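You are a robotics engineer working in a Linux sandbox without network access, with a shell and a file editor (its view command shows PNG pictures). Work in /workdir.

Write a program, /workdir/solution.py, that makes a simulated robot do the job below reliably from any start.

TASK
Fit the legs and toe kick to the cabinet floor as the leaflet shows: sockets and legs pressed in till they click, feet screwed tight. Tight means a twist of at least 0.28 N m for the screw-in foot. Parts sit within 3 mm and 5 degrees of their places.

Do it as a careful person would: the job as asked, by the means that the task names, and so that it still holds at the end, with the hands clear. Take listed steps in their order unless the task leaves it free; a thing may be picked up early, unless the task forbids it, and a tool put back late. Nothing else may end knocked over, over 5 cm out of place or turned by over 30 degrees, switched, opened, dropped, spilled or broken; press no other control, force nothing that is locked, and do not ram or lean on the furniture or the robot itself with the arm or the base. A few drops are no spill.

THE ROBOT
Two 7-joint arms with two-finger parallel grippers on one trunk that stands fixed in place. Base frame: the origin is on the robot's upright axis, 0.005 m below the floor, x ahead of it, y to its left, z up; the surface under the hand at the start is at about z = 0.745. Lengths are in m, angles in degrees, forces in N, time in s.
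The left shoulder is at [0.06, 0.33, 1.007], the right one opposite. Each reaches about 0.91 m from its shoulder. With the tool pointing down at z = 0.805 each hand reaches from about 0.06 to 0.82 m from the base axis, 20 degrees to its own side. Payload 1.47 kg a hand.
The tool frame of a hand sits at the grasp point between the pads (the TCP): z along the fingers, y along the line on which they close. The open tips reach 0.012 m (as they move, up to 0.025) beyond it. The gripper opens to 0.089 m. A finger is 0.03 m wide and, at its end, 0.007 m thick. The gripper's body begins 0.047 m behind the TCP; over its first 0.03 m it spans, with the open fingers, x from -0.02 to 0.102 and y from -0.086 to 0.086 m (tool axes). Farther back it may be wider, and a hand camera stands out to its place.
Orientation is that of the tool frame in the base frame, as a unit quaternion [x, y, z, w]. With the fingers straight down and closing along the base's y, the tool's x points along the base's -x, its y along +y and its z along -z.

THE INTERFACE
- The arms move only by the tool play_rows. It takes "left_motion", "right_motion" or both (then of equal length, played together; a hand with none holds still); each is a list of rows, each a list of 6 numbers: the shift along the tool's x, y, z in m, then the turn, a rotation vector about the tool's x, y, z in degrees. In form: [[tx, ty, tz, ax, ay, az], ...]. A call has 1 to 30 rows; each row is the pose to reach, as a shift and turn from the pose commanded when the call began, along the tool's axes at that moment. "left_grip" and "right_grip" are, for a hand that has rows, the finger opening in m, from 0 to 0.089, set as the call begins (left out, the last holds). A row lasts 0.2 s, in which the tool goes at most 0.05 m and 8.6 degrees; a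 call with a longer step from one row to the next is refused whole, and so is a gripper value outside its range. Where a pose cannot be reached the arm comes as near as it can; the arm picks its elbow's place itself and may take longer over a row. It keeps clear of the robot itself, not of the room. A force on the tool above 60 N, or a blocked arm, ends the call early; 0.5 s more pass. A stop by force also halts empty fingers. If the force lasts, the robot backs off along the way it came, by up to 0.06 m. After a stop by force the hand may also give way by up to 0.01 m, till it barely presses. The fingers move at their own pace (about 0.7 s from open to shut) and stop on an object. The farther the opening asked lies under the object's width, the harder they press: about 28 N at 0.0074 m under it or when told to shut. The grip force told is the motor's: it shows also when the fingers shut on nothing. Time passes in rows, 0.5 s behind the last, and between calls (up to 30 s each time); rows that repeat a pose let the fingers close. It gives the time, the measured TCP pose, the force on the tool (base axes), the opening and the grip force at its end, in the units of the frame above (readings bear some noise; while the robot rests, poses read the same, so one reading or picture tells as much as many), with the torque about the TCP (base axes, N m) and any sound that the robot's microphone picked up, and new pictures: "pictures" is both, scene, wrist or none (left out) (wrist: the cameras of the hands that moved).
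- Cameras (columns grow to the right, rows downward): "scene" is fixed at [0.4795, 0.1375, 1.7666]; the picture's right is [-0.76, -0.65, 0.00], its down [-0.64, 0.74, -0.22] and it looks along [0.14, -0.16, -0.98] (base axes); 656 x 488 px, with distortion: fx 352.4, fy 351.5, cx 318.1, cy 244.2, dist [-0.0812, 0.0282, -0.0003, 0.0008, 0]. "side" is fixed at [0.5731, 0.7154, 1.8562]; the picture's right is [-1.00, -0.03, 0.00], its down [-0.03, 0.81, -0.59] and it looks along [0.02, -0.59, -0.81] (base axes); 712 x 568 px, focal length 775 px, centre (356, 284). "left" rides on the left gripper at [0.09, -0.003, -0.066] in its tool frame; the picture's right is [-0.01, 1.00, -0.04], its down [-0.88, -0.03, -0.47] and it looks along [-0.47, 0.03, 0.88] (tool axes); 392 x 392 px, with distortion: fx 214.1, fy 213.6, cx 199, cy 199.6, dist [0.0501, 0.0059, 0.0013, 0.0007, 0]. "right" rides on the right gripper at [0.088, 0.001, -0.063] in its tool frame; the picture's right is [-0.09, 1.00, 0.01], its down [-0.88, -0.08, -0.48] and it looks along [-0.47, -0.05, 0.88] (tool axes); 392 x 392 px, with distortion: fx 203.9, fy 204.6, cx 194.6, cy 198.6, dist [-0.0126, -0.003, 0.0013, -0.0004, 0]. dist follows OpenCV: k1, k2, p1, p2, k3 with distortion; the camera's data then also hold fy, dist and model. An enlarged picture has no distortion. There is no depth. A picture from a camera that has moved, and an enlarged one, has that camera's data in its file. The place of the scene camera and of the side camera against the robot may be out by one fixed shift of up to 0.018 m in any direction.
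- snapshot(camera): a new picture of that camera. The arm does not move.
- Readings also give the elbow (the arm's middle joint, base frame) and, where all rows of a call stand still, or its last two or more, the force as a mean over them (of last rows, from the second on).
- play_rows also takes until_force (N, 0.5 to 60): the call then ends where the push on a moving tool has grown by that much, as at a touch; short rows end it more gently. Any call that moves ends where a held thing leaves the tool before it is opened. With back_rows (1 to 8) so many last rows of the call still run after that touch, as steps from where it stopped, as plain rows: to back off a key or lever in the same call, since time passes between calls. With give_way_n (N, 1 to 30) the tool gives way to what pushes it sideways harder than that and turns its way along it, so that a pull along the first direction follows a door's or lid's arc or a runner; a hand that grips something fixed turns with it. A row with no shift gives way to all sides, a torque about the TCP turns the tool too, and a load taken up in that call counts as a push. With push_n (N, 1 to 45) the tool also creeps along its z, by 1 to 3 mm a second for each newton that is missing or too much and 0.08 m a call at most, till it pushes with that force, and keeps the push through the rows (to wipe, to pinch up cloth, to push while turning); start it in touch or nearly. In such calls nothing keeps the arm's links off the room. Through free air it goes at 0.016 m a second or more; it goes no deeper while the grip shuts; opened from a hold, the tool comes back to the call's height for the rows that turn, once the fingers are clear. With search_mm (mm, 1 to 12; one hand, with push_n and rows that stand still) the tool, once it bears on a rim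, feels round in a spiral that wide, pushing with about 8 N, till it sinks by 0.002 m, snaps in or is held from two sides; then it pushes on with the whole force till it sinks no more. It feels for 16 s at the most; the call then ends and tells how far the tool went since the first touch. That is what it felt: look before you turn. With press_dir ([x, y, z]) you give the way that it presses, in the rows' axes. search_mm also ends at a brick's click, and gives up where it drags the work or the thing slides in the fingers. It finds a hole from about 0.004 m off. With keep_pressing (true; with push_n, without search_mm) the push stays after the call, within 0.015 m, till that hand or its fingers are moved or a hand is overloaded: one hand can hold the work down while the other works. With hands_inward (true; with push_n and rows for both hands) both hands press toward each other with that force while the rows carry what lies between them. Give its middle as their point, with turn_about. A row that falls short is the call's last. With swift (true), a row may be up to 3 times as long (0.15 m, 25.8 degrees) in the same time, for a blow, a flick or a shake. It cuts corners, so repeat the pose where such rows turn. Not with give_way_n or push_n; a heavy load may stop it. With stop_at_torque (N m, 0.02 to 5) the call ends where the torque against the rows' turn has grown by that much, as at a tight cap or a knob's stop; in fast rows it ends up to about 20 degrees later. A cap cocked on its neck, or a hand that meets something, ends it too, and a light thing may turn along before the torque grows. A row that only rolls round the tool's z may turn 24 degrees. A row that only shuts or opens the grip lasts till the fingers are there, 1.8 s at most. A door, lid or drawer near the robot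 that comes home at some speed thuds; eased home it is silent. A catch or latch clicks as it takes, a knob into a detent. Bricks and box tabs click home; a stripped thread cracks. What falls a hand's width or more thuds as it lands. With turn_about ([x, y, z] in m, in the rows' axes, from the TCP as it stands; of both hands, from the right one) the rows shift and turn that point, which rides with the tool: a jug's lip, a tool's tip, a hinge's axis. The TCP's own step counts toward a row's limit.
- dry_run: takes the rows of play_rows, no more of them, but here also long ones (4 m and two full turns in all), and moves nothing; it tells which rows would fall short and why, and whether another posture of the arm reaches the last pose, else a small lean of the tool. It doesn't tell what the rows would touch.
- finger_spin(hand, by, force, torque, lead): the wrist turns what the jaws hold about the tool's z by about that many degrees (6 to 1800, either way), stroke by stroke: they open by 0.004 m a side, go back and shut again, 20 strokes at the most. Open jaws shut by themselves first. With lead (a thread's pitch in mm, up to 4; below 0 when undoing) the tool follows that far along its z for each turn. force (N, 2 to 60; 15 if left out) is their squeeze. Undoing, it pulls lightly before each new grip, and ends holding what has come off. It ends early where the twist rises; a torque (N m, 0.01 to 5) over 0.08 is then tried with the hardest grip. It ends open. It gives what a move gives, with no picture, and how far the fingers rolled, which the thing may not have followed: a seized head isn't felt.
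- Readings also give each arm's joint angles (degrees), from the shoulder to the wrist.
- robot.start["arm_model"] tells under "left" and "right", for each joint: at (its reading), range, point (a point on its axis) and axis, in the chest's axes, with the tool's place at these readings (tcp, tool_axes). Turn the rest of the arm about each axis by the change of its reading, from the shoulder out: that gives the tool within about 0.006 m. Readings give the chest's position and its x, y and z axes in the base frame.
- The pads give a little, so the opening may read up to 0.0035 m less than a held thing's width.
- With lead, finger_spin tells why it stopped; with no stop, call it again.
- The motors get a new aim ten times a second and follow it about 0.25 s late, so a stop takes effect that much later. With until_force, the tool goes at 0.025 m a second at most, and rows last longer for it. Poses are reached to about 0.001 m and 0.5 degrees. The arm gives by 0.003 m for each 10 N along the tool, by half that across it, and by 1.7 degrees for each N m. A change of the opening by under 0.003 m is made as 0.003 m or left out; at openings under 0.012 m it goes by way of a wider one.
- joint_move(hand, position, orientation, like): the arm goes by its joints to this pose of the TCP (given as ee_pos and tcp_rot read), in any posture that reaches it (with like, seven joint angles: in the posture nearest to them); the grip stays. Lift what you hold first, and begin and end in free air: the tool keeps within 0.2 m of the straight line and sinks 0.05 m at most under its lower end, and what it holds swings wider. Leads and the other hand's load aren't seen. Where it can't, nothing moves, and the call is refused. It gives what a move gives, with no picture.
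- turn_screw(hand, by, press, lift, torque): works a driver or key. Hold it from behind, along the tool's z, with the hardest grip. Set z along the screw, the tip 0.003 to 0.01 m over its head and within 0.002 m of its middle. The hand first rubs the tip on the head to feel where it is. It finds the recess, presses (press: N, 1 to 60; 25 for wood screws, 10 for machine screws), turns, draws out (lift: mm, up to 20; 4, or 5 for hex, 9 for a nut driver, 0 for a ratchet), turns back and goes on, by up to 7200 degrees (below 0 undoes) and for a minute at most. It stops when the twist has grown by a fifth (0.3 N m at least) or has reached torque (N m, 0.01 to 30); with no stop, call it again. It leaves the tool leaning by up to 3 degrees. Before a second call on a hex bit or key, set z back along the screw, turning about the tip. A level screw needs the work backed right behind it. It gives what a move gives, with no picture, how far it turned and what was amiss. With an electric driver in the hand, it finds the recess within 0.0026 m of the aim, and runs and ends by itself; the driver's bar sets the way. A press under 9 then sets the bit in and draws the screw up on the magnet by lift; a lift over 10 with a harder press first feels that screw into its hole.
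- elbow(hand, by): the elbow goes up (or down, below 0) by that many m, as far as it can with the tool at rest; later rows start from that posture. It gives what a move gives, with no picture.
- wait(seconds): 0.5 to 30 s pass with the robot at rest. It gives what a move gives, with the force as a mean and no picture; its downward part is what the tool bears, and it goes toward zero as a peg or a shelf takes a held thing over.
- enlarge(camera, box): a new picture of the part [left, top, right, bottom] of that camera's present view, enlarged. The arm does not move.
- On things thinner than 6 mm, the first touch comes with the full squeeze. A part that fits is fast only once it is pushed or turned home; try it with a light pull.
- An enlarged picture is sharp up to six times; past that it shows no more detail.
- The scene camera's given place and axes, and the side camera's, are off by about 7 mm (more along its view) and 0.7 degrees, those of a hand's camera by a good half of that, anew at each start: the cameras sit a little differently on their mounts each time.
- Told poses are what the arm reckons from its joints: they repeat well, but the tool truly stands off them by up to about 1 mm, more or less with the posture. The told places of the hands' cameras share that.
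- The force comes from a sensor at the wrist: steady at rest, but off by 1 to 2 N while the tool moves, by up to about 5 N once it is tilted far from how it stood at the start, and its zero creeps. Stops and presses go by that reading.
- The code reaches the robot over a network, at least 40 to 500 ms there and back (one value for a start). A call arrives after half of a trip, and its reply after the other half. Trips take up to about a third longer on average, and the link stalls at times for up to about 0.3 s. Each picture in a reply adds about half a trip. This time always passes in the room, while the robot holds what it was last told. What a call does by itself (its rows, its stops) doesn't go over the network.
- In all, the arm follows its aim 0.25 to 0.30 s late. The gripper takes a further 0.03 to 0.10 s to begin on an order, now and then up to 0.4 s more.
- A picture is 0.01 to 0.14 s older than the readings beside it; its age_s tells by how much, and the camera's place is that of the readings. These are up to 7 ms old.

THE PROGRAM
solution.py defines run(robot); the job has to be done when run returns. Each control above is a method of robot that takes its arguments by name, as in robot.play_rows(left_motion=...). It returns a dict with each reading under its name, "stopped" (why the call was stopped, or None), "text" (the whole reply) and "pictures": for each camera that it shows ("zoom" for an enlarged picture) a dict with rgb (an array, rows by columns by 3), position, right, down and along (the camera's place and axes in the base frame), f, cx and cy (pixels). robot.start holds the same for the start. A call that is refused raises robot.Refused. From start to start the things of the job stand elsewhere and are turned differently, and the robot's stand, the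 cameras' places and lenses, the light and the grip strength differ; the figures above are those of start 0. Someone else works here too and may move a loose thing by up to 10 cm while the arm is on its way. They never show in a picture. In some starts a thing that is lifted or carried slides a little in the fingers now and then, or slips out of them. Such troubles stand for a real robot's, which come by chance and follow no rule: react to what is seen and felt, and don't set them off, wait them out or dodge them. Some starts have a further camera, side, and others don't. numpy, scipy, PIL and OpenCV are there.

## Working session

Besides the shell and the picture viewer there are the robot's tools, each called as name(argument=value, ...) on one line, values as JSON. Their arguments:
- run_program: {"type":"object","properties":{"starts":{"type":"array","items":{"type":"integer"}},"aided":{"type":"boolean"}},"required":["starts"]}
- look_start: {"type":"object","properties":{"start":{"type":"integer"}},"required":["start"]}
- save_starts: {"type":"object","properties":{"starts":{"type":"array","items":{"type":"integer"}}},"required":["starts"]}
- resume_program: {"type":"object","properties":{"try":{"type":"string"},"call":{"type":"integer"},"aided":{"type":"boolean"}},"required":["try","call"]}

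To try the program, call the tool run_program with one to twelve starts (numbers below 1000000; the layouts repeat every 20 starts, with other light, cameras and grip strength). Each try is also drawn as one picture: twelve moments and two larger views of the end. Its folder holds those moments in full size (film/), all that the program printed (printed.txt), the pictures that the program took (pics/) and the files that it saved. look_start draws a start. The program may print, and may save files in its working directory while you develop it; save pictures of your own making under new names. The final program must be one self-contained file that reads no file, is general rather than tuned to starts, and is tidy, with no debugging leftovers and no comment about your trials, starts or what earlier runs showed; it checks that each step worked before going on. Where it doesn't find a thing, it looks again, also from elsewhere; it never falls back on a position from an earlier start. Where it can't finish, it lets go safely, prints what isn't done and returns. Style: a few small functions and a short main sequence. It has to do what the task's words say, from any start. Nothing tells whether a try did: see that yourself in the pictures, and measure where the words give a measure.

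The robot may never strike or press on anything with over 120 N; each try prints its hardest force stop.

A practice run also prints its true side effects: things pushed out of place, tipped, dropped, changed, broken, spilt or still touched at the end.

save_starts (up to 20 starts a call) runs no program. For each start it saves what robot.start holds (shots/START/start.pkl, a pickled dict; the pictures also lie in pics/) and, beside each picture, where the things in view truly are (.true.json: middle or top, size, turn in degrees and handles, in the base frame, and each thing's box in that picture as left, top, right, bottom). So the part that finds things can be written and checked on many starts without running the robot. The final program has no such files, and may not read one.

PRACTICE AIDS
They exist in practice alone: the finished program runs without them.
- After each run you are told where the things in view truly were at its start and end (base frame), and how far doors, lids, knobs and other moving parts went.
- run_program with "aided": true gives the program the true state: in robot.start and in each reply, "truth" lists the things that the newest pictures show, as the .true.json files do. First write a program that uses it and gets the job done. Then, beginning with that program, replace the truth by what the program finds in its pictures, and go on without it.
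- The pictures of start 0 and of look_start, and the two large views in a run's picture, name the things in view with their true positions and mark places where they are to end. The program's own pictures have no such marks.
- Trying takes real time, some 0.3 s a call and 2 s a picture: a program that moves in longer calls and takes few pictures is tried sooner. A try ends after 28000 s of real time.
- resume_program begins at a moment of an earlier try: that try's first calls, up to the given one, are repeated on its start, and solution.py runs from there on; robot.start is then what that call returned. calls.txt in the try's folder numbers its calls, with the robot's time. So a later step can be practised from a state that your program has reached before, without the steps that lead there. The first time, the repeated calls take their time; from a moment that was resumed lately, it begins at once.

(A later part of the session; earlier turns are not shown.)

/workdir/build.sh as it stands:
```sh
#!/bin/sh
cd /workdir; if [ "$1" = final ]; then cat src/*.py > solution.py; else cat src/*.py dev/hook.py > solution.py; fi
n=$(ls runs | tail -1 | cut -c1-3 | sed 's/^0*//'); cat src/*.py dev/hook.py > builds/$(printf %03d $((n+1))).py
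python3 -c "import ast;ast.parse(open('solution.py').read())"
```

```bash
cd /workdir && cat src/e_find.py; cat dev/kfind.py
```

```text
# ---------------------------------------------------------------- finding things

def dark_dots(view):
    darkness = 0.7 - np.exp(-cv2.morphologyEx(view.light, cv2.MORPH_BLACKHAT, np.ones((17, 17))))
    cores = cv2.dilate(np.uint8(darkness > 0.25), np.ones((3, 3))) & (darkness > 0)
    count, labels, boxes, _ = cv2.connectedComponentsWithStats(cores)
    dots = [label for label in range(1, count) if 6 < boxes[label, 4] < 200 and boxes[label, 2:4].max() < 17]
    return np.reshape(ndimage.center_of_mass(darkness, labels, dots), (-1, 2))[:, ::-1]


def find_panel(view, level):
    """The bare panel's rough pose and scale from the pattern of its holes, or None."""
    spots, pattern = view.on_level(dark_dots(view), level) @ [1, 1j, 0], HOLES @ [1, 1j, 0]
    matches = [(0.3, None)]
    for first, last in permutations(spots, 2):
        stretch = (last - first) / (pattern[-1] - pattern[0])
        middle, scale = first - stretch * pattern[0], abs(stretch)
        if 0.8 < scale < 1.25 and (np.abs(middle + stretch * pattern[:, None] - spots).min(axis=1) < 0.004).sum() >= 6:
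            pose = shift(middle.real, middle.imag, level) @ turn(z=np.angle(stretch, deg=True))
            matches.append((fit([view], [model("panel", scale, pose)], np.zeros(6), reaches=[0.008])[1], (pose, scale)))
    return max(matches, key=itemgetter(0))[1]


def calibrate(sessions, pose, scale):
    """From each hand's views of the holes: the panel's pose and scale, and the corrections of the cameras' places."""
    shots = [(number, view, dark_dots(view), view.shows(apply(pose, HOLES * scale), view.fingers))
             for number, views in enumerate(sessions) for view in views]

    def unpack(values):
        own = values[2:].reshape(len(sessions), 9)
        panels = [pose @ shift(x, y, values[0]) @ turn(z=heading) for x, y, heading in own[:, :3]]
        return panels, scale + values[1], [from_row(row) for row in own[:, 3:]]

    def misses(values):
        (panels, size, corrections), found = unpack(values), []
        for number, view, dots, shown in shots:
            holes = view.project(apply(panels[number], HOLES[shown] * size), view.pose @ corrections[number])
            found += [dots[length(dots - hole).argmin()] - hole for hole in holes if len(dots)]
        return np.ravel(found)

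    values = np.zeros(2 + 9 * len(sessions))
    for tolerance in (6, 2, 0.4):
        values = least_squares(misses, values, loss="cauchy", f_scale=tolerance, x_scale="jac").x
    if np.mean(length(misses(values).reshape(-1, 2)) < 1) < 0.6:
        raise Setback("the views of the panel's holes disagree")
    panels, size, corrections = unpack(values)
    return panels[0], size, corrections


CELL = 0.003
GRID = np.moveaxis(np.mgrid[0.1:1.05:CELL, -0.75:0.75:CELL], 0, -1)


def from_above(views, layer, z, hiding=(), unseen=0):
    """What the views show on average at each cell of the grid, taken at this height."""
    points = np.dstack([GRID, np.full(GRID.shape[:2], z)])
    seen, total = np.zeros((2, *GRID.shape[:2]))
    for view in views:
        shown = length(points - view.eye) < 1.7 * (view.eye[2] - z)
        shown[shown] = view.shows(points[shown], view.blinds(hiding))
        seen += shown
        total += shown * view.read(getattr(view, layer), view.project(points))
    return np.where(seen, total / np.maximum(seen, 1), unseen)


def blobs(chart, least):
    """Where the chart has a blob of about a part's size, the clearest first."""
    contrast = ndimage.gaussian_filter(chart, 0.014 / CELL) - ndimage.gaussian_filter(chart, 0.035 / CELL)
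    peaks = (contrast == ndimage.maximum_filter(contrast, 9)) & (contrast > least)
    return GRID[peaks][np.argsort(-contrast[peaks])]


def best_views(views, point, count=4):
    shown = [view for view in views if view.shows(point[None], view.fingers)[0]]
    return sorted(shown, key=lambda view: length((view.eye - point)[:2]))[:count]


def resting(thing, spot, level):
    """The thing moved so that it is centred on the spot and its lowest point is at the level."""
    return thing.at(shift(*(spot - thing.middle[:2]), level - thing.bottom) @ thing.pose)


def find_white(views, thing, headings, allowed):
    """Find the panel or the toe kick by its white upper face: on an allowed cell, turned by one of the headings."""
    corners, matches = apply(thing.pose, thing.solids[0].face(thing.pose[2, :3])), []
    middle, sides = corners.mean(axis=0), np.c_[thing.pose[:3, 0], np.cross(UP, thing.pose[:3, 0])]
    chart = np.float32(from_above(views, "white", middle[2]))
    offsets = np.moveaxis(np.mgrid[-80:81, -80:81], 0, -1) * CELL
    for heading in headings:
        beyond = (np.abs(offsets @ turn(z=heading)[:2, :3] @ sides) - np.ptp(corners @ sides, axis=0) / 2).max(axis=2)
        face, border = beyond < 0, np.abs(beyond - 0.01) < 0.01
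        match = cv2.filter2D(chart, -1, face / face.sum() - border / border.sum()) * allowed
        move = shift(*GRID.reshape(-1, 2)[match.argmax()]) @ turn(z=heading) @ shift(*-middle[:2])
        matches.append((thing.at(move @ thing.pose), match.max()))
    return max(matches, key=itemgetter(1))[0]


def toe_kick_guesses(views, scale, table, allowed, others):
    """Where the toe kick may be: upright on its board, fallen onto its rings, or anyhow with its rings in sight."""
    for tilt in 0, 60, 35, -80, 150:
        level = table if tilt else table + BOARD_THICKNESS * scale
        guess = find_white(views, resting(model("toe kick", scale, turn(x=tilt)), 0, level), range(0, 180, 2), allowed)
        yield from (guess.at(about(guess.middle, heading * UP) @ guess.pose) for heading in (0, 180))
    ring = SHAPES["toe kick"][-1].middle * scale
    for height, tilts in (0.04, (25, 155)), (0.065, (-20, -70, -95)):
        spots = blobs(from_above(views, "grey", table + height, others) * allowed, 0.04)
        for (first, last), tilt in product(permutations(spots, 2), tilts):
            if abs(length(last - first) / 2 - ring[0]) < 0.01:
                heading = np.angle((last - first) @ [1, 1j], deg=True)
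                middle = shift(*(first + last) / 2, table + height) @ turn(z=heading) @ turn(x=tilt)
                yield model("toe kick", scale, middle @ shift(z=-ring[2]))


def find_toe_kick(views, scale, table, allowed, others):
    """The toe kick, and how well it fits."""
    matches = []
    for guess in toe_kick_guesses(views, scale, table, allowed, others):
        fallen = int(guess.tilt > 1)
        slack = [0.005, 0.005, 0.003, 5, 2, 2] if fallen else [0.005, 0.005, 0.001, 0, 0, 2]
        part, share = fit(best_views(views, guess.middle), [guess], slack, guess.pose[:3, :3], others,
                          reaches=(0.015, 0.01) * fallen + (0.008, 0.005, 0.003))
        matches.append((part, share - 0.1 * fallen))
        if len(matches) > 1 and max(share for _, share in matches) > 0.6:
            break
    part, share = max(matches, key=itemgetter(1))
    return with_rings_seen(best_views(views, part.middle), part), share


def with_rings_seen(views, part):
    """The toe kick, turned over if the rings that should be hidden under it show on top."""
    ways = [(part, 0.35)]
    for way in filter(rings_up, (part.at(about(part.middle, 180 * axis) @ part.pose) for axis in part.pose.T[::2, :3])):
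        ways.append((way, fit(views, [replace(way, solids=way.solids[1:])], [0.002, 0.002, 0.002, 0, 0, 0])[1]))
    return max(ways, key=itemgetter(1))[0]


def refit_toe_kick(view, part, holder):
    """A held toe kick as a view of its rings shows it: the way up it was thought to be, or the other."""
    guesses = [way.at(way.pose @ shift(z=z)) for way in (part, upended(part)) for z in (-0.02, 0, 0.02)]
    matches = [fit([view], [guess], [0.01, 0.001, 0.01, 1, 5, 1], guess.pose[:3, :3], [holder],
                   reaches=(0.02, 0.014, 0.009, 0.006, 0.003)) for guess in guesses]
    part, share = max(matches, key=itemgetter(1))
    if share < 0.3:
        raise Setback("the toe kick is not to be seen in the hand")
    return part


def nest_level(part):
    """The height below which the part may be hidden in a hole."""
    upright = part.tilt < 8 or part.kind == "leg" and part.tilt > 172
    return (part.bottom + {"socket": 0.008, "toe kick": -0.002}.get(part.kind, 0.016)) * upright


def greyness(views, part, others):
    """How much of the part looks grey, where nothing hides it."""
    core = part.middle + 0.7 * (part.points - part.middle)
    shown = np.array([view.shows(core, view.blinds(others)) for view in views], bool)
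    grey = np.array([view.read(view.neutral, view.project(core)[None])[0] for view in views])
    return grey[shown].sum() / max(shown.sum() + 0.1 * len(core), len(core))


def identify(views, spot, scale, ground, lift, others):
    """The small part that fits best at this spot, about `lift` above the ground, and how well it fits."""
    views, matches = best_views(views, np.r_[spot, ground + lift + 0.027]), []
    for kind, tilt, headings, doubt in RESTS:
        guesses = [resting(model(kind, scale, turn(z=heading) @ turn(*tilt)), spot, ground + lift)
                   for heading in headings]
        adjust = partial(fit, views, others=others, above=nest_level(guesses[0]) - 0.003)
        rough = [adjust([guess], [0.01, 0.01, 0.003, 0, 0, 15], reaches=(0.013, 0.008, 0.005)) for guess in guesses]
        guess = max(rough, key=itemgetter(1))[0]
        for slide, rocking in [(0, 0), (0, 2)] + [(-0.011, 0), (0.011, 0)] * (kind == "leg"):
            part, share = adjust([guess.at(guess.pose @ shift(z=slide))], [0.01, 0.01, 0.003, rocking, rocking, 15],
                                 reaches=(0.006, 0.004, 0.002))
            sunk = part.bottom < ground - 0.006
            matches.append((part, share * greyness(views, part, others) - doubt - 0.025 * rocking - sunk))
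    return max(matches, key=itemgetter(1))


def bore_evidence(view, leg):
    """Above 0 if the leg seems open at its model's upper end, below 0 if at the lower. A closed end looks even."""
    facing = (view.eye - leg.middle) @ leg.pose[:3, 2] / length(view.eye - leg.middle)
    if abs(facing) < 0.45:
        return 0.0
    end, tube = np.sign(facing), leg.solids[0]
    upper = [(x, y, end) for x, y in product(np.linspace(-1, 1, 21), repeat=2) if np.hypot(x, y) < 0.91 and x > 0.15]
    slips = np.array(list(product([0], range(-2, 3), range(-5, 6))))[:, None] * 0.001
    pixels = view.project(apply(squared_up(leg).pose, tube.middle + upper * tube.half + slips))
    unevenness = view.read(cv2.GaussianBlur(view.light, (0, 0), 1.5), pixels).std(axis=1).min()
    return end * np.log(unevenness / 0.09 + 1e-3)


def sheets(views, panel):
    """The cells with something wide that is neither wood nor the panel: the leaflet, and the floor."""
    neutral = ndimage.gaussian_filter(from_above(views, "neutral", panel.pose[2, 3], unseen=1), 2) > 0.4
    cells = np.c_[GRID.reshape(-1, 2), np.full(neutral.size, panel.pose[2, 3])]
    neutral &= panel.distance(cells).reshape(neutral.shape) > 0.01
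    wide = cv2.morphologyEx(np.pad(np.uint8(neutral), 50, constant_values=1), cv2.MORPH_OPEN, disc(0.07))
    return cv2.morphologyEx(wide, cv2.MORPH_CLOSE, disc(0.07))[50:-50, 50:-50] > 0


def disc(radius):
    return cv2.getStructuringElement(cv2.MORPH_ELLIPSE, (2 * round(radius / CELL) + 1,) * 2)


def cell_of(points):
    cells = np.clip(np.rint((points[..., :2] - GRID[0, 0]) / CELL).astype(int), 0, np.array(GRID.shape[:2]) - 1)
    return cells[..., 0], cells[..., 1]
import sys; sys.path[:0]=['/workdir/dev']
from pics import *; from rec import sheet,records,label
import re,time
m=module(); globals().update({k:v for k,v in m.__dict__.items() if k[0]!='_'}); np.set_printoptions(precision=0,suppress=True,linewidth=170)
class Got(Exception): pass
def args(B,V):
    f=m.find_toe_kick
    def g(*a): raise Got(a)
    m.find_toe_kick=g
    try: B.survey(V)
    except Got as e: return e.args[0]
    finally: m.find_toe_kick=f
if not os.path.exists('/tmp/kf.pkl'):
    C=[]; src=open('dev/w.py').read().replace('from off import *',''); exec(src)
    r=Run(m,'036_start134'); r.open={'right':0}
    for a,b in (492,512),(711,732):
        B=Bench(r.pose,r.scale); B.fast={(k,i) for k in('socket','leg') for i in range(4)}; C.append((f'134/{a}',args(B,r.views(a,b)),None))
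    cases=[('037',134,102),('037',134,178),('037',134,208),('037',43,119),('037',43,150),('037',49,115),('037',120,225),('037',120,256),('037',120,102)]
    for s in 41,42,43,45,47,49:
        L=open(f'runs/025_start{s}/log.txt').read(); cases.append(('025',s,int(re.search(r'chaos toe kick.*?\[(\d+)\] survey',L,re.S)[1])))
    for run,s,n in cases:
        B,A,V,_=state(s,run,n); T=[t for _,_,x in records(s,run)[:n+1] if isinstance(x,dict) for t in x.get('truth') or [] if t['name']=='toe kick'][-1]
        C.append((f'{s}/{n}',args(B,V),T))
    for s in range(1,9):
        R=records(s,'024'); V=[]; last={}
        B,A,_,_=state(s,'024',len(R)); corr=pickle.load(open(f'runs/024_start{s}/fits.pkl','rb'))['corr']
        for nm,k,x in R:
            if not isinstance(x,dict): continue
            if nm=='snapshot': h=k['camera']; V.append((x['pictures'][h],h,frame(last[h+'_ee_pos'],Rotation.from_quat(last[h+'_tcp_rot']).as_matrix()),last[h+'_grip_width']))
            else: last.update(x)
        V=[View(p,corr[h],Thing('f',hand(T,w).solids[:10],T)) for p,h,T,w in V[-10:]]
        C.append((f'024:{s}',args(B,V),[t for _,_,x in R if isinstance(x,dict) for t in x.get('truth') or [] if t['name']=='toe kick'][-1]))
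    os.makedirs('/tmp/kf',exist_ok=True)
    for i,c in enumerate(C): pickle.dump(c,open(f'/tmp/kf/{i}.pkl','wb'))
    pickle.dump(len(C),open('/tmp/kf.pkl','wb')); sys.exit()
ims=[]
for i in eval(sys.argv[2]):
    tag,a,T=pickle.load(open(f'/tmp/kf/{i}.pkl','rb')); t0=time.time(); p,sh=m.find_toe_kick(*a)
    e=length(np.array(T['centre'])-apply(p.pose,np.array([0,.01325,.042])*a[1]))*1e3 if T else 0
    ok=sh>.33 and e<6 and abs(p.tilt-(T['tilt'] if T else 125))<12
    print(i,tag,'ok' if ok else 'BAD',f'{sh:.2f} t{p.tilt:.0f}/{T and T["tilt"]} e{e:.0f} {time.time()-t0:.0f}s',end='; ',flush=True)
    if not ok: ims+=[label(draw(m,v,[p],280,1),i) for v in best_views(a[0],p.middle,3)]
if ims: sheet(ims,6,f'v/{sys.argv[1]}.png')
```

```bash
cd /workdir && ./build.sh final && cp solution.py builds/final_041.py && rm -rf src_041 && cp -r src src_041 && awk 'length>120' solution.py | wc -l && wc -l solution.py && grep -n "truth\|open(\|pickle\|print(" solution.py; python -m pyflakes solution.py 2>&1 | head
```

```text
0
1505 solution.py
1495:        print("Setback:", trouble)
1505:    print("Not done: " + ", ".join(left) if left else "All parts are fitted.")
python3.13: No module named pyflakes
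```

run_program(starts=[143,144,145,146,147,149,150,151,152,153,154,155])

```text
start 143: the program ran to its end; ended at 1342 s after 718 calls; force stops 0; side effects: none; picture: runs/041_start143/film.png
truly, at the start (base frame, m): cabinet floor panel middle [0.441, 0.01, 0.739], turned -92.0 degrees; toe kick middle [0.653, -0.017, 0.795], turned 81.0 degrees; leg socket middle [0.508, 0.345, 0.76], turned 104.0 degrees; leg socket middle [0.534, 0.244, 0.76], turned 104.0 degrees; leg socket middle [0.421, 0.323, 0.76], turned 104.0 degrees; leg socket middle [0.371, 0.212, 0.748], turned 90.0 degrees; cabinet leg middle [0.535, -0.252, 0.773], turned 130.0 degrees; cabinet leg middle [0.46, -0.445, 0.747], turned 168.0 degrees; cabinet leg middle [0.691, -0.394, 0.747], turned 84.0 degrees; cabinet leg middle [0.599, -0.34, 0.773], turned 164.0 degrees; screw-in foot middle [0.376, -0.258, 0.755], turned -47.0 degrees; screw-in foot middle [0.38, -0.349, 0.755], turned -61.0 degrees; screw-in foot middle [0.464, -0.255, 0.755], turned -61.0 degrees; screw-in foot middle [0.532, -0.413, 0.749], turned -11.0 degrees; leg socket parts board middle [0.477, 0.284, 0.741], turned -76.0 degrees; leg parts board middle [0.476, -0.299, 0.741], turned -88.0 degrees
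truly, at the end (base frame, m): cabinet floor panel middle [0.434, -0.003, 0.739], turned -99.0 degrees; toe kick middle [0.487, -0.011, 0.791], turned -99.0 degrees; leg socket middle [0.341, -0.078, 0.756], turned 82.0 degrees; leg socket middle [0.46, -0.096, 0.756], turned 81.0 degrees; leg socket middle [0.487, 0.078, 0.756], turned 81.0 degrees; leg socket middle [0.368, 0.097, 0.756], turned 81.0 degrees; cabinet leg middle [0.368, 0.097, 0.792], turned 172.0 degrees; cabinet leg middle [0.341, -0.078, 0.792], turned -69.0 degrees; cabinet leg middle [0.46, -0.096, 0.792], turned 44.0 degrees; cabinet leg middle [0.487, 0.078, 0.792], turned -159.0 degrees; screw-in foot middle [0.46, -0.096, 0.834], turned -172.0 degrees; screw-in foot middle [0.341, -0.078, 0.834], turned -127.0 degrees; screw-in foot middle [0.487, 0.078, 0.834], turned -137.0 degrees; screw-in foot middle [0.368, 0.097, 0.834], turned -75.0 degrees; leg parts board middle [0.476, -0.3, 0.741], turned -88.0 degrees
Setback: stopped in row 5 (right hand): the held thing left the tool; the commanded pose is now the measured one
Setback: the foot has slid in the fingers and may be askew
Setback: the foot has slid in the fingers and may be askew
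Setback: the foot has slid in the fingers and may be askew
All parts are fitted.

start 144: the program ran to its end; ended at 1288 s after 634 calls; force stops 0; side effects: none; picture: runs/041_start144/film.png
truly, at the start (base frame, m): cabinet floor panel middle [0.414, -0.026, 0.74], turned -89.0 degrees; toe kick middle [0.634, 0.011, 0.794], turned 87.0 degrees; leg socket middle [0.446, 0.328, 0.761], turned 94.0 degrees; leg socket middle [0.453, 0.228, 0.761], turned 94.0 degrees; leg socket middle [0.359, 0.322, 0.761], turned 94.0 degrees; leg socket middle [0.366, 0.222, 0.761], turned 94.0 degrees; cabinet leg middle [0.486, -0.196, 0.748], turned 15.0 degrees; cabinet leg middle [0.511, -0.352, 0.773], turned 0.0 degrees; cabinet leg middle [0.622, -0.43, 0.748], turned -28.0 degrees; cabinet leg middle [0.667, -0.306, 0.748], turned -158.0 degrees; screw-in foot middle [0.357, -0.266, 0.756], turned -13.0 degrees; screw-in foot middle [0.358, -0.353, 0.756], turned -156.0 degrees; screw-in foot middle [0.442, -0.265, 0.756], turned -73.0 degrees; screw-in foot middle [0.487, -0.465, 0.75], turned -165.0 degrees; leg parts board middle [0.452, -0.309, 0.742], turned -89.0 degrees; leg socket parts board middle [0.406, 0.275, 0.742], turned -86.0 degrees
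truly, at the end (base frame, m): cabinet floor panel middle [0.414, -0.024, 0.74], turned -93.0 degrees; toe kick middle [0.464, -0.027, 0.79], turned -93.0 degrees; leg socket middle [0.332, -0.105, 0.757], turned 87.0 degrees; leg socket middle [0.341, 0.065, 0.757], turned 87.0 degrees; leg socket middle [0.457, 0.059, 0.757], turned 87.0 degrees; leg socket middle [0.448, -0.111, 0.757], turned 87.0 degrees; cabinet leg middle [0.332, -0.105, 0.791], turned 22.0 degrees; cabinet leg middle [0.341, 0.065, 0.791], turned 65.0 degrees; cabinet leg middle [0.448, -0.111, 0.791], turned 47.0 degrees; cabinet leg middle [0.457, 0.059, 0.791], turned 43.0 degrees; screw-in foot middle [0.448, -0.111, 0.832], turned -74.0 degrees; screw-in foot middle [0.332, -0.105, 0.832], turned 177.0 degrees; screw-in foot middle [0.457, 0.059, 0.832], turned -108.0 degrees; screw-in foot middle [0.341, 0.065, 0.832], turned -168.0 degrees; leg parts board middle [0.452, -0.309, 0.742], turned -89.0 degrees; leg socket parts board middle [0.407, 0.275, 0.742], turned -86.0 degrees
Setback: stopped in row 2 (right hand): the held thing left the tool; the commanded pose is now the measured one
Setback: stopped in row 2 (right hand): the held thing left the tool; the commanded pose is now the measured one
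All parts are fitted.

start 145: the program ran to its end; ended at 1214 s after 602 calls; force stops 0; side effects: none; picture: runs/041_start145/film.png
truly, at the start (base frame, m): cabinet floor panel middle [0.49, -0.028, 0.74], turned -86.0 degrees; toe kick middle [0.715, -0.002, 0.796], turned -94.0 degrees; leg socket middle [0.568, 0.336, 0.762], turned 97.0 degrees; leg socket middle [0.581, 0.23, 0.762], turned 97.0 degrees; leg socket middle [0.476, 0.325, 0.762], turned 97.0 degrees; leg socket middle [0.489, 0.219, 0.762], turned 97.0 degrees; cabinet leg middle [0.56, -0.464, 0.748], turned 50.0 degrees; cabinet leg middle [0.64, -0.338, 0.775], turned 153.0 degrees; cabinet leg middle [0.802, -0.247, 0.748], turned -72.0 degrees; cabinet leg middle [0.662, -0.415, 0.771], turned 24.0 degrees; screw-in foot middle [0.474, -0.253, 0.756], turned 77.0 degrees; screw-in foot middle [0.478, -0.345, 0.756], turned 44.0 degrees; screw-in foot middle [0.565, -0.249, 0.756], turned -74.0 degrees; screw-in foot middle [0.569, -0.341, 0.756], turned 105.0 degrees; leg parts board middle [0.577, -0.294, 0.742], turned -87.0 degrees; leg socket parts board middle [0.528, 0.277, 0.742], turned -83.0 degrees
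truly, at the end (base frame, m): cabinet floor panel middle [0.484, -0.027, 0.74], turned -87.0 degrees; toe kick middle [0.538, -0.023, 0.792], turned -87.0 degrees; leg socket middle [0.397, 0.058, 0.758], turned 93.0 degrees; leg socket middle [0.531, -0.114, 0.758], turned 94.0 degrees; leg socket middle [0.408, -0.122, 0.758], turned 94.0 degrees; leg socket middle [0.52, 0.066, 0.758], turned 93.0 degrees; cabinet leg middle [0.408, -0.122, 0.794], turned -28.0 degrees; cabinet leg middle [0.397, 0.058, 0.794], turned -132.0 degrees; cabinet leg middle [0.531, -0.114, 0.794], turned -38.0 degrees; cabinet leg middle [0.52, 0.066, 0.794], turned 83.0 degrees; screw-in foot middle [0.397, 0.058, 0.837], turned -77.0 degrees; screw-in foot middle [0.531, -0.114, 0.837], turned -134.0 degrees; screw-in foot middle [0.408, -0.122, 0.837], turned 100.0 degrees; screw-in foot middle [0.52, 0.066, 0.837], turned -60.0 degrees
Setback: stopped in row 4 (right hand): the held thing left the tool; the commanded pose is now the measured one
All parts are fitted.

start 146: the program ran to its end; ended at 1234 s after 586 calls; force stops 0; side effects: none; picture: runs/041_start146/film.png
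truly, at the start (base frame, m): cabinet floor panel middle [0.475, -0.044, 0.757], turned -83.0 degrees; toe kick middle [0.663, 0.0, 0.815], turned -84.0 degrees; leg socket middle [0.501, 0.366, 0.779], turned 96.0 degrees; leg socket middle [0.512, 0.257, 0.779], turned 96.0 degrees; leg socket middle [0.406, 0.357, 0.779], turned 96.0 degrees; leg socket middle [0.417, 0.247, 0.779], turned 96.0 degrees; cabinet leg middle [0.516, -0.436, 0.765], turned -166.0 degrees; cabinet leg middle [0.615, -0.425, 0.765], turned 83.0 degrees; cabinet leg middle [0.802, -0.233, 0.765], turned 82.0 degrees; cabinet leg middle [0.794, -0.34, 0.765], turned -113.0 degrees; screw-in foot middle [0.427, -0.255, 0.773], turned 115.0 degrees; screw-in foot middle [0.435, -0.35, 0.773], turned 88.0 degrees; screw-in foot middle [0.519, -0.248, 0.773], turned 133.0 degrees; screw-in foot middle [0.527, -0.342, 0.773], turned 131.0 degrees; leg parts board middle [0.534, -0.294, 0.759], turned -85.0 degrees; leg socket parts board middle [0.459, 0.307, 0.759], turned -84.0 degrees
truly, at the end (base frame, m): cabinet floor panel middle [0.471, -0.039, 0.757], turned -85.0 degrees; toe kick middle [0.527, -0.033, 0.81], turned -84.0 degrees; leg socket middle [0.395, -0.139, 0.775], turned 96.0 degrees; leg socket middle [0.522, -0.127, 0.775], turned 96.0 degrees; leg socket middle [0.378, 0.046, 0.775], turned 96.0 degrees; leg socket middle [0.504, 0.058, 0.775], turned 95.0 degrees; cabinet leg middle [0.395, -0.139, 0.812], turned 35.0 degrees; cabinet leg middle [0.378, 0.046, 0.812], turned 48.0 degrees; cabinet leg middle [0.504, 0.058, 0.812], turned -55.0 degrees; cabinet leg middle [0.522, -0.127, 0.812], turned 7.0 degrees; screw-in foot middle [0.504, 0.058, 0.856],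 turned 97.0 degrees; screw-in foot middle [0.522, -0.127, 0.856], turned 44.0 degrees; screw-in foot middle [0.395, -0.139, 0.856], turned 76.0 degrees; screw-in foot middle [0.378, 0.046, 0.856], turned 122.0 degrees; leg socket parts board middle [0.459, 0.307, 0.759], turned -84.0 degrees; yellow cloth middle [0.643, 0.578, 0.77], its own corners [[0.547, 0.512, 0.748], [0.643, 0.553, 0.748], [0.759, 0.673, 0.748], [0.63, 0.516, 0.748]], 25% lying open
Setback: the seat is not where it was
All parts are fitted.

start 147: the program ran to its end; ended at 969 s after 518 calls; force stops 0; side effects: none; picture: runs/041_start147/film.png
truly, at the start (base frame, m): cabinet floor panel middle [0.473, 0.076, 0.751], turned 11.0 degrees; toe kick middle [0.701, 0.105, 0.809], turned -77.0 degrees; leg socket middle [0.518, 0.43, 0.773], turned 93.0 degrees; leg socket middle [0.523, 0.32, 0.773], turned 93.0 degrees; leg socket middle [0.423, 0.425, 0.773], turned 93.0 degrees; leg socket middle [0.428, 0.316, 0.773], turned 93.0 degrees; cabinet leg middle [0.594, -0.147, 0.787], turned -173.0 degrees; cabinet leg middle [0.602, -0.241, 0.787], turned 162.0 degrees; cabinet leg middle [0.767, -0.165, 0.76], turned 70.0 degrees; cabinet leg middle [0.665, -0.235, 0.787], turned 110.0 degrees; screw-in foot middle [0.428, -0.162, 0.768], turned -18.0 degrees; screw-in foot middle [0.437, -0.256, 0.768], turned -26.0 degrees; screw-in foot middle [0.52, -0.153, 0.768], turned -130.0 degrees; screw-in foot middle [0.584, -0.334, 0.762], turned 174.0 degrees; leg parts board middle [0.535, -0.199, 0.753], turned -85.0 degrees; leg socket parts board middle [0.473, 0.373, 0.753], turned -87.0 degrees
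truly, at the end (base frame, m): cabinet floor panel middle [0.469, 0.078, 0.751], turned 10.0 degrees; toe kick middle [0.459, 0.132, 0.805], turned 10.0 degrees; leg socket middle [0.371, 0.104, 0.769], turned 10.0 degrees; leg socket middle [0.574, 0.01, 0.769], turned -171.0 degrees; leg socket middle [0.553, 0.135, 0.769], turned 10.0 degrees; leg socket middle [0.392, -0.021, 0.769], turned -170.0 degrees; cabinet leg middle [0.553, 0.135, 0.806], turned -150.0 degrees; cabinet leg middle [0.392, -0.021, 0.806], turned -166.0 degrees; cabinet leg middle [0.371, 0.104, 0.806], turned -45.0 degrees; cabinet leg middle [0.574, 0.01, 0.806], turned 146.0 degrees; screw-in foot middle [0.574, 0.01, 0.85], turned 53.0 degrees; screw-in foot middle [0.371, 0.104, 0.85], turned 52.0 degrees; screw-in foot middle [0.553, 0.135, 0.85], turned -51.0 degrees; screw-in foot middle [0.392, -0.021, 0.85], turned -97.0 degrees; leg socket parts board middle [0.472, 0.373, 0.753], turned -87.0 degrees
All parts are fitted.

start 149: the program ran to its end; ended at 1206 s after 611 calls; force stops 0; side effects: none; picture: runs/041_start149/film.png
truly, at the start (base frame, m): cabinet floor panel middle [0.491, -0.044, 0.743], turned -103.0 degrees; toe kick middle [0.685, -0.109, 0.797], turned -96.0 degrees; leg socket middle [0.6, 0.257, 0.764], turned 71.0 degrees; leg socket middle [0.568, 0.16, 0.764], turned 71.0 degrees; leg socket middle [0.516, 0.285, 0.764], turned 71.0 degrees; leg socket middle [0.417, 0.182, 0.753], turned 71.0 degrees; cabinet leg middle [0.551, -0.318, 0.777], turned 90.0 degrees; cabinet leg middle [0.541, -0.407, 0.777], turned -58.0 degrees; cabinet leg middle [0.606, -0.525, 0.751], turned -68.0 degrees; cabinet leg middle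 [0.707, -0.362, 0.751], turned -38.0 degrees; screw-in foot middle [0.396, -0.3, 0.759], turned 65.0 degrees; screw-in foot middle [0.386, -0.389, 0.759], turned 150.0 degrees; screw-in foot middle [0.477, -0.228, 0.753], turned 7.0 degrees; screw-in foot middle [0.454, -0.487, 0.753], turned 133.0 degrees; leg socket parts board middle [0.542, 0.223, 0.745], turned -109.0 degrees; leg parts board middle [0.487, -0.356, 0.745], turned -97.0 degrees
truly, at the end (base frame, m): cabinet floor panel middle [0.49, -0.043, 0.743], turned -103.0 degrees; toe kick middle [0.54, -0.055, 0.793], turned -103.0 degrees; leg socket middle [0.509, -0.136, 0.76], turned -103.0 degrees; leg socket middle [0.548, 0.033, 0.76], turned -103.0 degrees; leg socket middle [0.393, -0.11, 0.76], turned -103.0 degrees; leg socket middle [0.432, 0.06, 0.76], turned 77.0 degrees; cabinet leg middle [0.432, 0.06, 0.795], turned 128.0 degrees; cabinet leg middle [0.548, 0.033, 0.795], turned -14.0 degrees; cabinet leg middle [0.393, -0.11, 0.795], turned 21.0 degrees; cabinet leg middle [0.509, -0.136, 0.795], turned 26.0 degrees; screw-in foot middle [0.432, 0.06, 0.836], turned 42.0 degrees; screw-in foot middle [0.548, 0.033, 0.836], turned 146.0 degrees; screw-in foot middle [0.393, -0.11, 0.836], turned 32.0 degrees; screw-in foot middle [0.509, -0.136, 0.836], turned 147.0 degrees; leg parts board middle [0.487, -0.356, 0.745], turned -97.0 degrees
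Setback: the foot has slid in the fingers and may be askew
All parts are fitted.

start 150: the program ran to its end; ended at 1122 s after 548 calls; force stops 0; side effects: none; picture: runs/041_start150/film.png
truly, at the start (base frame, m): cabinet floor panel middle [0.491, -0.064, 0.749], turned -96.0 degrees; toe kick middle [0.694, -0.094, 0.801], turned -107.0 degrees; leg socket middle [0.612, 0.25, 0.769], turned 73.0 degrees; leg socket middle [0.583, 0.156, 0.769], turned 73.0 degrees; leg socket middle [0.42, 0.242, 0.757], turned 107.0 degrees; leg socket middle [0.501, 0.181, 0.769], turned 73.0 degrees; cabinet leg middle [0.554, -0.503, 0.756], turned 47.0 degrees; cabinet leg middle [0.54, -0.409, 0.781], turned 81.0 degrees; cabinet leg middle [0.592, -0.32, 0.781], turned 139.0 degrees; cabinet leg middle [0.655, -0.472, 0.756], turned -164.0 degrees; screw-in foot middle [0.385, -0.332, 0.764], turned 166.0 degrees; screw-in foot middle [0.39, -0.417, 0.764], turned -69.0 degrees; screw-in foot middle [0.466, -0.522, 0.758], turned 136.0 degrees; screw-in foot middle [0.473, -0.413, 0.764], turned 33.0 degrees; leg parts board middle [0.481, -0.369, 0.751], turned -87.0 degrees; leg socket parts board middle [0.557, 0.216, 0.751], turned -107.0 degrees
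truly, at the end (base frame, m): cabinet floor panel middle [0.487, -0.064, 0.749], turned -96.0 degrees; toe kick middle [0.537, -0.069, 0.797], turned -96.0 degrees; leg socket middle [0.402, -0.14, 0.765], turned -96.0 degrees; leg socket middle [0.516, -0.151, 0.765], turned 84.0 degrees; leg socket middle [0.533, 0.015, 0.765], turned 84.0 degrees; leg socket middle [0.42, 0.027, 0.765], turned 84.0 degrees; cabinet leg middle [0.402, -0.14, 0.798], turned 14.0 degrees; cabinet leg middle [0.533, 0.015, 0.798], turned 116.0 degrees; cabinet leg middle [0.42, 0.027, 0.798], turned 179.0 degrees; cabinet leg middle [0.516, -0.151, 0.798], turned 69.0 degrees; screw-in foot middle [0.533, 0.015, 0.839], turned 152.0 degrees; screw-in foot middle [0.402, -0.14, 0.839], turned -78.0 degrees; screw-in foot middle [0.42, 0.027, 0.839], turned 138.0 degrees; screw-in foot middle [0.516, -0.151, 0.839], turned 7.0 degrees; leg parts board middle [0.481, -0.369, 0.751], turned -87.0 degrees
All parts are fitted.

start 151: the program ran to its end; ended at 1189 s after 551 calls; force stops 0; side effects: none; picture: runs/041_start151/film.png
truly, at the start (base frame, m): cabinet floor panel middle [0.445, 0.014, 0.749], turned -99.0 degrees; toe kick middle [0.657, 0.052, 0.802], turned -103.0 degrees; leg socket middle [0.537, 0.338, 0.769], turned 80.0 degrees; leg socket middle [0.519, 0.238, 0.769], turned 80.0 degrees; leg socket middle [0.372, 0.381, 0.757], turned 119.0 degrees; leg socket middle [0.433, 0.253, 0.769], turned 80.0 degrees; cabinet leg middle [0.533, -0.204, 0.782], turned 97.0 degrees; cabinet leg middle [0.519, -0.29, 0.782], turned -116.0 degrees; cabinet leg middle [0.712, -0.241, 0.756], turned -11.0 degrees; cabinet leg middle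 [0.683, -0.364, 0.756], turned -101.0 degrees; screw-in foot middle [0.381, -0.178, 0.764], turned 23.0 degrees; screw-in foot middle [0.367, -0.265, 0.764], turned 28.0 degrees; screw-in foot middle [0.466, -0.192, 0.764], turned 9.0 degrees; screw-in foot middle [0.517, -0.397, 0.758], turned 61.0 degrees; leg parts board middle [0.468, -0.237, 0.751], turned -100.0 degrees; leg socket parts board middle [0.485, 0.296, 0.751], turned -100.0 degrees
truly, at the end (base frame, m): cabinet floor panel middle [0.441, 0.018, 0.749], turned -100.0 degrees; toe kick middle [0.492, 0.01, 0.798], turned -100.0 degrees; leg socket middle [0.464, -0.073, 0.765], turned -100.0 degrees; leg socket middle [0.495, 0.096, 0.765], turned 80.0 degrees; leg socket middle [0.38, 0.117, 0.765], turned 80.0 degrees; leg socket middle [0.349, -0.052, 0.765], turned 80.0 degrees; cabinet leg middle [0.38, 0.117, 0.799], turned 130.0 degrees; cabinet leg middle [0.495, 0.096, 0.799], turned -78.0 degrees; cabinet leg middle [0.349, -0.052, 0.799], turned 57.0 degrees; cabinet leg middle [0.464, -0.073, 0.799], turned 50.0 degrees; screw-in foot middle [0.495, 0.096, 0.84], turned 39.0 degrees; screw-in foot middle [0.38, 0.117, 0.84], turned 24.0 degrees; screw-in foot middle [0.349, -0.052, 0.84], turned 6.0 degrees; screw-in foot middle [0.464, -0.073, 0.84], turned 92.0 degrees; leg socket parts board middle [0.485, 0.296, 0.751], turned -100.0 degrees
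Setback: the leg is not where it was
All parts are fitted.

start 152: the program ran to its end; ended at 1267 s after 600 calls; force stops 0; side effects: none; picture: runs/041_start152/film.png
truly, at the start (base frame, m): cabinet floor panel middle [0.404, 0.111, 0.748], turned -90.0 degrees; toe kick middle [0.578, 0.086, 0.801], turned -90.0 degrees; leg socket middle [0.488, 0.417, 0.769], turned 91.0 degrees; leg socket middle [0.49, 0.317, 0.769], turned 91.0 degrees; leg socket middle [0.329, 0.449, 0.757], turned 62.0 degrees; leg socket middle [0.403, 0.316, 0.769], turned 91.0 degrees; cabinet leg middle [0.486, -0.067, 0.756], turned -24.0 degrees; cabinet leg middle [0.388, -0.064, 0.756], turned -178.0 degrees; cabinet leg middle [0.539, -0.167, 0.781], turned 103.0 degrees; cabinet leg middle [0.69, -0.205, 0.756], turned -48.0 degrees; screw-in foot middle [0.332, -0.137, 0.764], turned -64.0 degrees; screw-in foot middle [0.319, -0.223, 0.764], turned -125.0 degrees; screw-in foot middle [0.496, -0.334, 0.758], turned 39.0 degrees; screw-in foot middle [0.403, -0.235, 0.764], turned 83.0 degrees; leg parts board middle [0.419, -0.193, 0.75], turned -98.0 degrees; leg socket parts board middle [0.446, 0.366, 0.75], turned -89.0 degrees
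truly, at the end (base frame, m): cabinet floor panel middle [0.401, 0.116, 0.748], turned -91.0 degrees; toe kick middle [0.451, 0.115, 0.797], turned -91.0 degrees; leg socket middle [0.322, 0.034, 0.765], turned -92.0 degrees; leg socket middle [0.437, 0.031, 0.765], turned 89.0 degrees; leg socket middle [0.441, 0.2, 0.765], turned -91.0 degrees; leg socket middle [0.326, 0.203, 0.765], turned 89.0 degrees; cabinet leg middle [0.441, 0.2, 0.798], turned -37.0 degrees; cabinet leg middle [0.322, 0.034, 0.798], turned 13.0 degrees; cabinet leg middle [0.326, 0.203, 0.798], turned 142.0 degrees; cabinet leg middle [0.437, 0.031, 0.798], turned -35.0 degrees; screw-in foot middle [0.326, 0.203, 0.839], turned 41.0 degrees; screw-in foot middle [0.437, 0.031, 0.839], turned 63.0 degrees; screw-in foot middle [0.322, 0.034, 0.839], turned -120.0 degrees; screw-in foot middle [0.441, 0.2, 0.839], turned -87.0 degrees; leg socket parts board middle [0.446, 0.366, 0.75], turned -89.0 degrees
Setback: the foot has slid in the fingers and may be askew
All parts are fitted.

start 153: the program ran to its end; ended at 1158 s after 565 calls; force stops 0; side effects: none; picture: runs/041_start153/film.png
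truly, at the start (base frame, m): cabinet floor panel middle [0.418, 0.091, 0.756], turned -93.0 degrees; toe kick middle [0.632, 0.116, 0.815], turned -102.0 degrees; leg socket middle [0.542, 0.446, 0.778], turned 93.0 degrees; leg socket middle [0.548, 0.335, 0.778], turned 93.0 degrees; leg socket middle [0.351, 0.459, 0.766], turned -28.0 degrees; leg socket middle [0.452, 0.329, 0.778], turned 93.0 degrees; cabinet leg middle [0.521, -0.122, 0.792], turned 116.0 degrees; cabinet leg middle [0.516, -0.218, 0.792], turned -4.0 degrees; cabinet leg middle [0.647, -0.204, 0.764], turned 101.0 degrees; cabinet leg middle [0.674, -0.131, 0.764], turned -69.0 degrees; screw-in foot middle [0.352, -0.113, 0.773], turned -179.0 degrees; screw-in foot middle [0.347, -0.21, 0.773], turned 111.0 degrees; screw-in foot middle [0.446, -0.118, 0.773], turned 120.0 degrees; screw-in foot middle [0.465, -0.333, 0.767], turned 126.0 degrees; leg parts board middle [0.455, -0.167, 0.758], turned -93.0 degrees; leg socket parts board middle [0.497, 0.388, 0.758], turned -87.0 degrees
truly, at the end (base frame, m): cabinet floor panel middle [0.414, 0.093, 0.756], turned -96.0 degrees; toe kick middle [0.47, 0.088, 0.811], turned -95.0 degrees; leg socket middle [0.338, 0.196, 0.774], turned -96.0 degrees; leg socket middle [0.447, -0.005, 0.774], turned 84.0 degrees; leg socket middle [0.466, 0.183, 0.774], turned -96.0 degrees; leg socket middle [0.318, 0.008, 0.774], turned 84.0 degrees; cabinet leg middle [0.338, 0.196, 0.812], turned 147.0 degrees; cabinet leg middle [0.466, 0.183, 0.812], turned 37.0 degrees; cabinet leg middle [0.318, 0.008, 0.812], turned 48.0 degrees; cabinet leg middle [0.447, -0.005, 0.812], turned -35.0 degrees; screw-in foot middle [0.466, 0.183, 0.857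], turned -22.0 degrees; screw-in foot middle [0.338, 0.196, 0.857], turned -159.0 degrees; screw-in foot middle [0.318, 0.008, 0.857], turned -86.0 degrees; screw-in foot middle [0.447, -0.005, 0.857], turned -74.0 degrees; leg socket parts board middle [0.497, 0.388, 0.758], turned -87.0 degrees
Setback: the leg is not where it was
All parts are fitted.

start 154: the program ran to its end; ended at 1114 s after 556 calls; force stops 0; side effects: none; picture: runs/041_start154/film.png
truly, at the start (base frame, m): cabinet floor panel middle [0.469, 0.07, 0.758], turned -87.0 degrees; toe kick middle [0.664, 0.075, 0.814], turned -90.0 degrees; leg socket middle [0.553, 0.405, 0.779], turned 79.0 degrees; leg socket middle [0.531, 0.3, 0.779], turned 79.0 degrees; leg socket middle [0.355, 0.429, 0.767], turned -133.0 degrees; leg socket middle [0.357, 0.331, 0.767], turned -116.0 degrees; cabinet leg middle [0.582, -0.163, 0.793], turned 160.0 degrees; cabinet leg middle [0.49, -0.345, 0.766], turned 88.0 degrees; cabinet leg middle [0.732, -0.153, 0.766], turned -82.0 degrees; cabinet leg middle [0.747, -0.255, 0.766], turned 165.0 degrees; screw-in foot middle [0.419, -0.151, 0.774], turned 6.0 degrees; screw-in foot middle [0.413, -0.244, 0.774], turned -16.0 degrees; screw-in foot middle [0.51, -0.157, 0.774], turned -45.0 degrees; screw-in foot middle [0.608, -0.362, 0.768], turned 73.0 degrees; leg parts board middle [0.517, -0.204, 0.76], turned -94.0 degrees; leg socket parts board middle [0.496, 0.362, 0.76], turned -101.0 degrees
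truly, at the end (base frame, m): cabinet floor panel middle [0.46, 0.074, 0.758], turned -89.0 degrees; toe kick middle [0.514, 0.074, 0.81], turned -89.0 degrees; leg socket middle [0.502, -0.017, 0.775], turned -89.0 degrees; leg socket middle [0.501, 0.165, 0.775], turned -90.0 degrees; leg socket middle [0.378, -0.018, 0.775], turned 91.0 degrees; leg socket middle [0.377, 0.164, 0.775], turned -89.0 degrees; cabinet leg middle [0.502, -0.017, 0.812], turned 165.0 degrees; cabinet leg middle [0.378, -0.018, 0.812], turned 47.0 degrees; cabinet leg middle [0.377, 0.164, 0.812], turned -38.0 degrees; cabinet leg middle [0.501, 0.165, 0.812], turned -38.0 degrees; screw-in foot middle [0.378, -0.018, 0.855], turned 97.0 degrees; screw-in foot middle [0.377, 0.164, 0.855], turned 94.0 degrees; screw-in foot middle [0.501, 0.165, 0.855], turned 66.0 degrees; screw-in foot middle [0.502, -0.017, 0.855], turned -174.0 degrees; leg socket parts board middle [0.496, 0.362, 0.76], turned -101.0 degrees
All parts are fitted.

start 155: the program ran to its end; ended at 1194 s after 561 calls; force stops 0; side effects: none; picture: runs/041_start155/film.png
truly, at the start (base frame, m): cabinet floor panel middle [0.408, -0.017, 0.744], turned -87.0 degrees; toe kick middle [0.601, 0.012, 0.795], turned -85.0 degrees; leg socket middle [0.451, 0.332, 0.764], turned 96.0 degrees; leg socket middle [0.461, 0.237, 0.764], turned 96.0 degrees; leg socket middle [0.368, 0.323, 0.764], turned 96.0 degrees; leg socket middle [0.378, 0.228, 0.764], turned 96.0 degrees; cabinet leg middle [0.502, -0.241, 0.776], turned -136.0 degrees; cabinet leg middle [0.458, -0.384, 0.752], turned -8.0 degrees; cabinet leg middle [0.675, -0.369, 0.752], turned -89.0 degrees; cabinet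 leg middle [0.652, -0.221, 0.752], turned 0.0 degrees; screw-in foot middle [0.357, -0.225, 0.759], turned -122.0 degrees; screw-in foot middle [0.348, -0.308, 0.759], turned 147.0 degrees; screw-in foot middle [0.438, -0.234, 0.759], turned -23.0 degrees; screw-in foot middle [0.429, -0.316, 0.759], turned -132.0 degrees; leg parts board middle [0.442, -0.276, 0.746], turned -96.0 degrees; leg socket parts board middle [0.415, 0.28, 0.746], turned -84.0 degrees
truly, at the end (base frame, m): cabinet floor panel middle [0.4, -0.018, 0.744], turned -89.0 degrees; toe kick middle [0.448, -0.016, 0.792], turned -89.0 degrees; leg socket middle [0.328, -0.101, 0.76], turned 91.0 degrees; leg socket middle [0.439, -0.099, 0.76], turned 91.0 degrees; leg socket middle [0.436, 0.064, 0.76], turned 91.0 degrees; leg socket middle [0.325, 0.062, 0.76], turned 91.0 degrees; cabinet leg middle [0.325, 0.062, 0.793], turned -88.0 degrees; cabinet leg middle [0.328, -0.101, 0.793], turned 62.0 degrees; cabinet leg middle [0.436, 0.064, 0.793], turned -29.0 degrees; screw-in foot middle [0.325, 0.062, 0.831], turned 172.0 degrees; screw-in foot middle [0.328, -0.101, 0.831], turned 128.0 degrees; screw-in foot middle [0.439, -0.099, 0.831], turned -61.0 degrees; screw-in foot middle [0.436, 0.064, 0.831], turned -138.0 degrees; yellow cloth middle [0.601, 0.587, 0.759], its own corners [[0.501, 0.528, 0.737], [0.6, 0.562, 0.737], [0.724, 0.674, 0.737], [0.585, 0.526, 0.737]], 25% lying open; leg socket parts board middle [0.415, 0.28, 0.746], turned -84.0 degrees; leg parts board middle [0.442, -0.276, 0.746], turned -96.0 degrees
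All parts are fitted.
```

```bash
cd /workdir; ls runs/041_start143 runs/041_start143/film; tail -30 runs/041_start143/calls.txt | cut -c1-250; cat dev/final.py | head -40; cat mont.py
```

```text
runs/041_start143:
calls.txt
film
film.png
pics
printed.txt
solution.py

runs/041_start143/film:
00_0s.png
01_34s.png
02_72s.png
03_146s.png
04_202s.png
05_295s.png
06_399s.png
07_553s.png
08_784s.png
09_995s.png
10_1169s.png
11_1342s.png
689 1282.0 s play_rows
690 1285.4 s play_rows
691 1287.0 s play_rows
692 1293.6 s play_rows
693 1294.6 s play_rows
694 1298.0 s play_rows
695 1299.7 s play_rows
696 1306.3 s play_rows
697 1307.3 s play_rows
698 1310.7 s play_rows
699 1312.2 s play_rows
700 1318.0 s play_rows
701 1319.0 s play_rows
702 1320.3 s play_rows
703 1322.1 s play_rows
704 1323.5 s play_rows
705 1324.7 s play_rows
706 1325.9 s play_rows
707 1327.1 s play_rows
708 1328.3 s play_rows
709 1329.5 s play_rows
710 1330.7 s play_rows
711 1331.9 s play_rows
712 1332.9 s play_rows
713 1334.0 s play_rows
714 1335.0 s play_rows
715 1336.5 s play_rows
716 1337.5 s play_rows
717 1339.8 s joint_move
718 1342.1 s joint_move
import sys; sys.path[:0]=['/workdir/dev']
from rec import *
import re
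# usage: final.py RUN START... -> heights over the panel centre, divided by the scale
for s in map(int,sys.argv[2:]):
    R=records(s,sys.argv[1])
    sc=float(re.search(r's=([0-9.]+)',open(f'/workdir/runs/{sys.argv[1]}_start{s}/log.txt').read()).group(1))
    last={}
    T=next(r['truth'] for _,_,r in R[::-1] if isinstance(r,dict) and r.get('truth'))
    P=[t for t in T if 'floor' in t['name'] or 'panel' in t['name']][0]
    out=[]
    for n in ('leg socket','cabinet leg','toe','screw-in foot'):
        out.append(n[:8]+' '+' '.join('%.1f'%((t['centre'][2]-P['centre'][2])/sc*1e3)+('/t%.1f'%t['tilt'] if t['tilt']>0.6 else '') for t in T if n in t['name'] and 'board' not in t['name'].replace(n,'')))
    print(s,'s=%.3f'%sc,' | '.join(out))
import sys,numpy as np,cv2
out=sys.argv[1]; n=int(sys.argv[2]); sc=float(sys.argv[3]); ims=[cv2.imread(f) for f in sys.argv[4:]]
h=max(i.shape[0] for i in ims); w=max(i.shape[1] for i in ims)
ims=[cv2.resize(np.pad(i,((0,h-i.shape[0]),(0,w-i.shape[1]),(0,0))),None,fx=sc,fy=sc,interpolation=cv2.INTER_AREA if sc<1 else cv2.INTER_CUBIC) for i in ims]
for i,f in zip(ims,sys.argv[4:]): cv2.putText(i,f.split('/')[-1][:-4],(3,14),0,0.45,(0,255,255),1)
while len(ims)%n: ims.append(ims[0]*0)
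cv2.imwrite(out,np.vstack([np.hstack(ims[i:i+n]) for i in range(0,len(ims),n)]))
```

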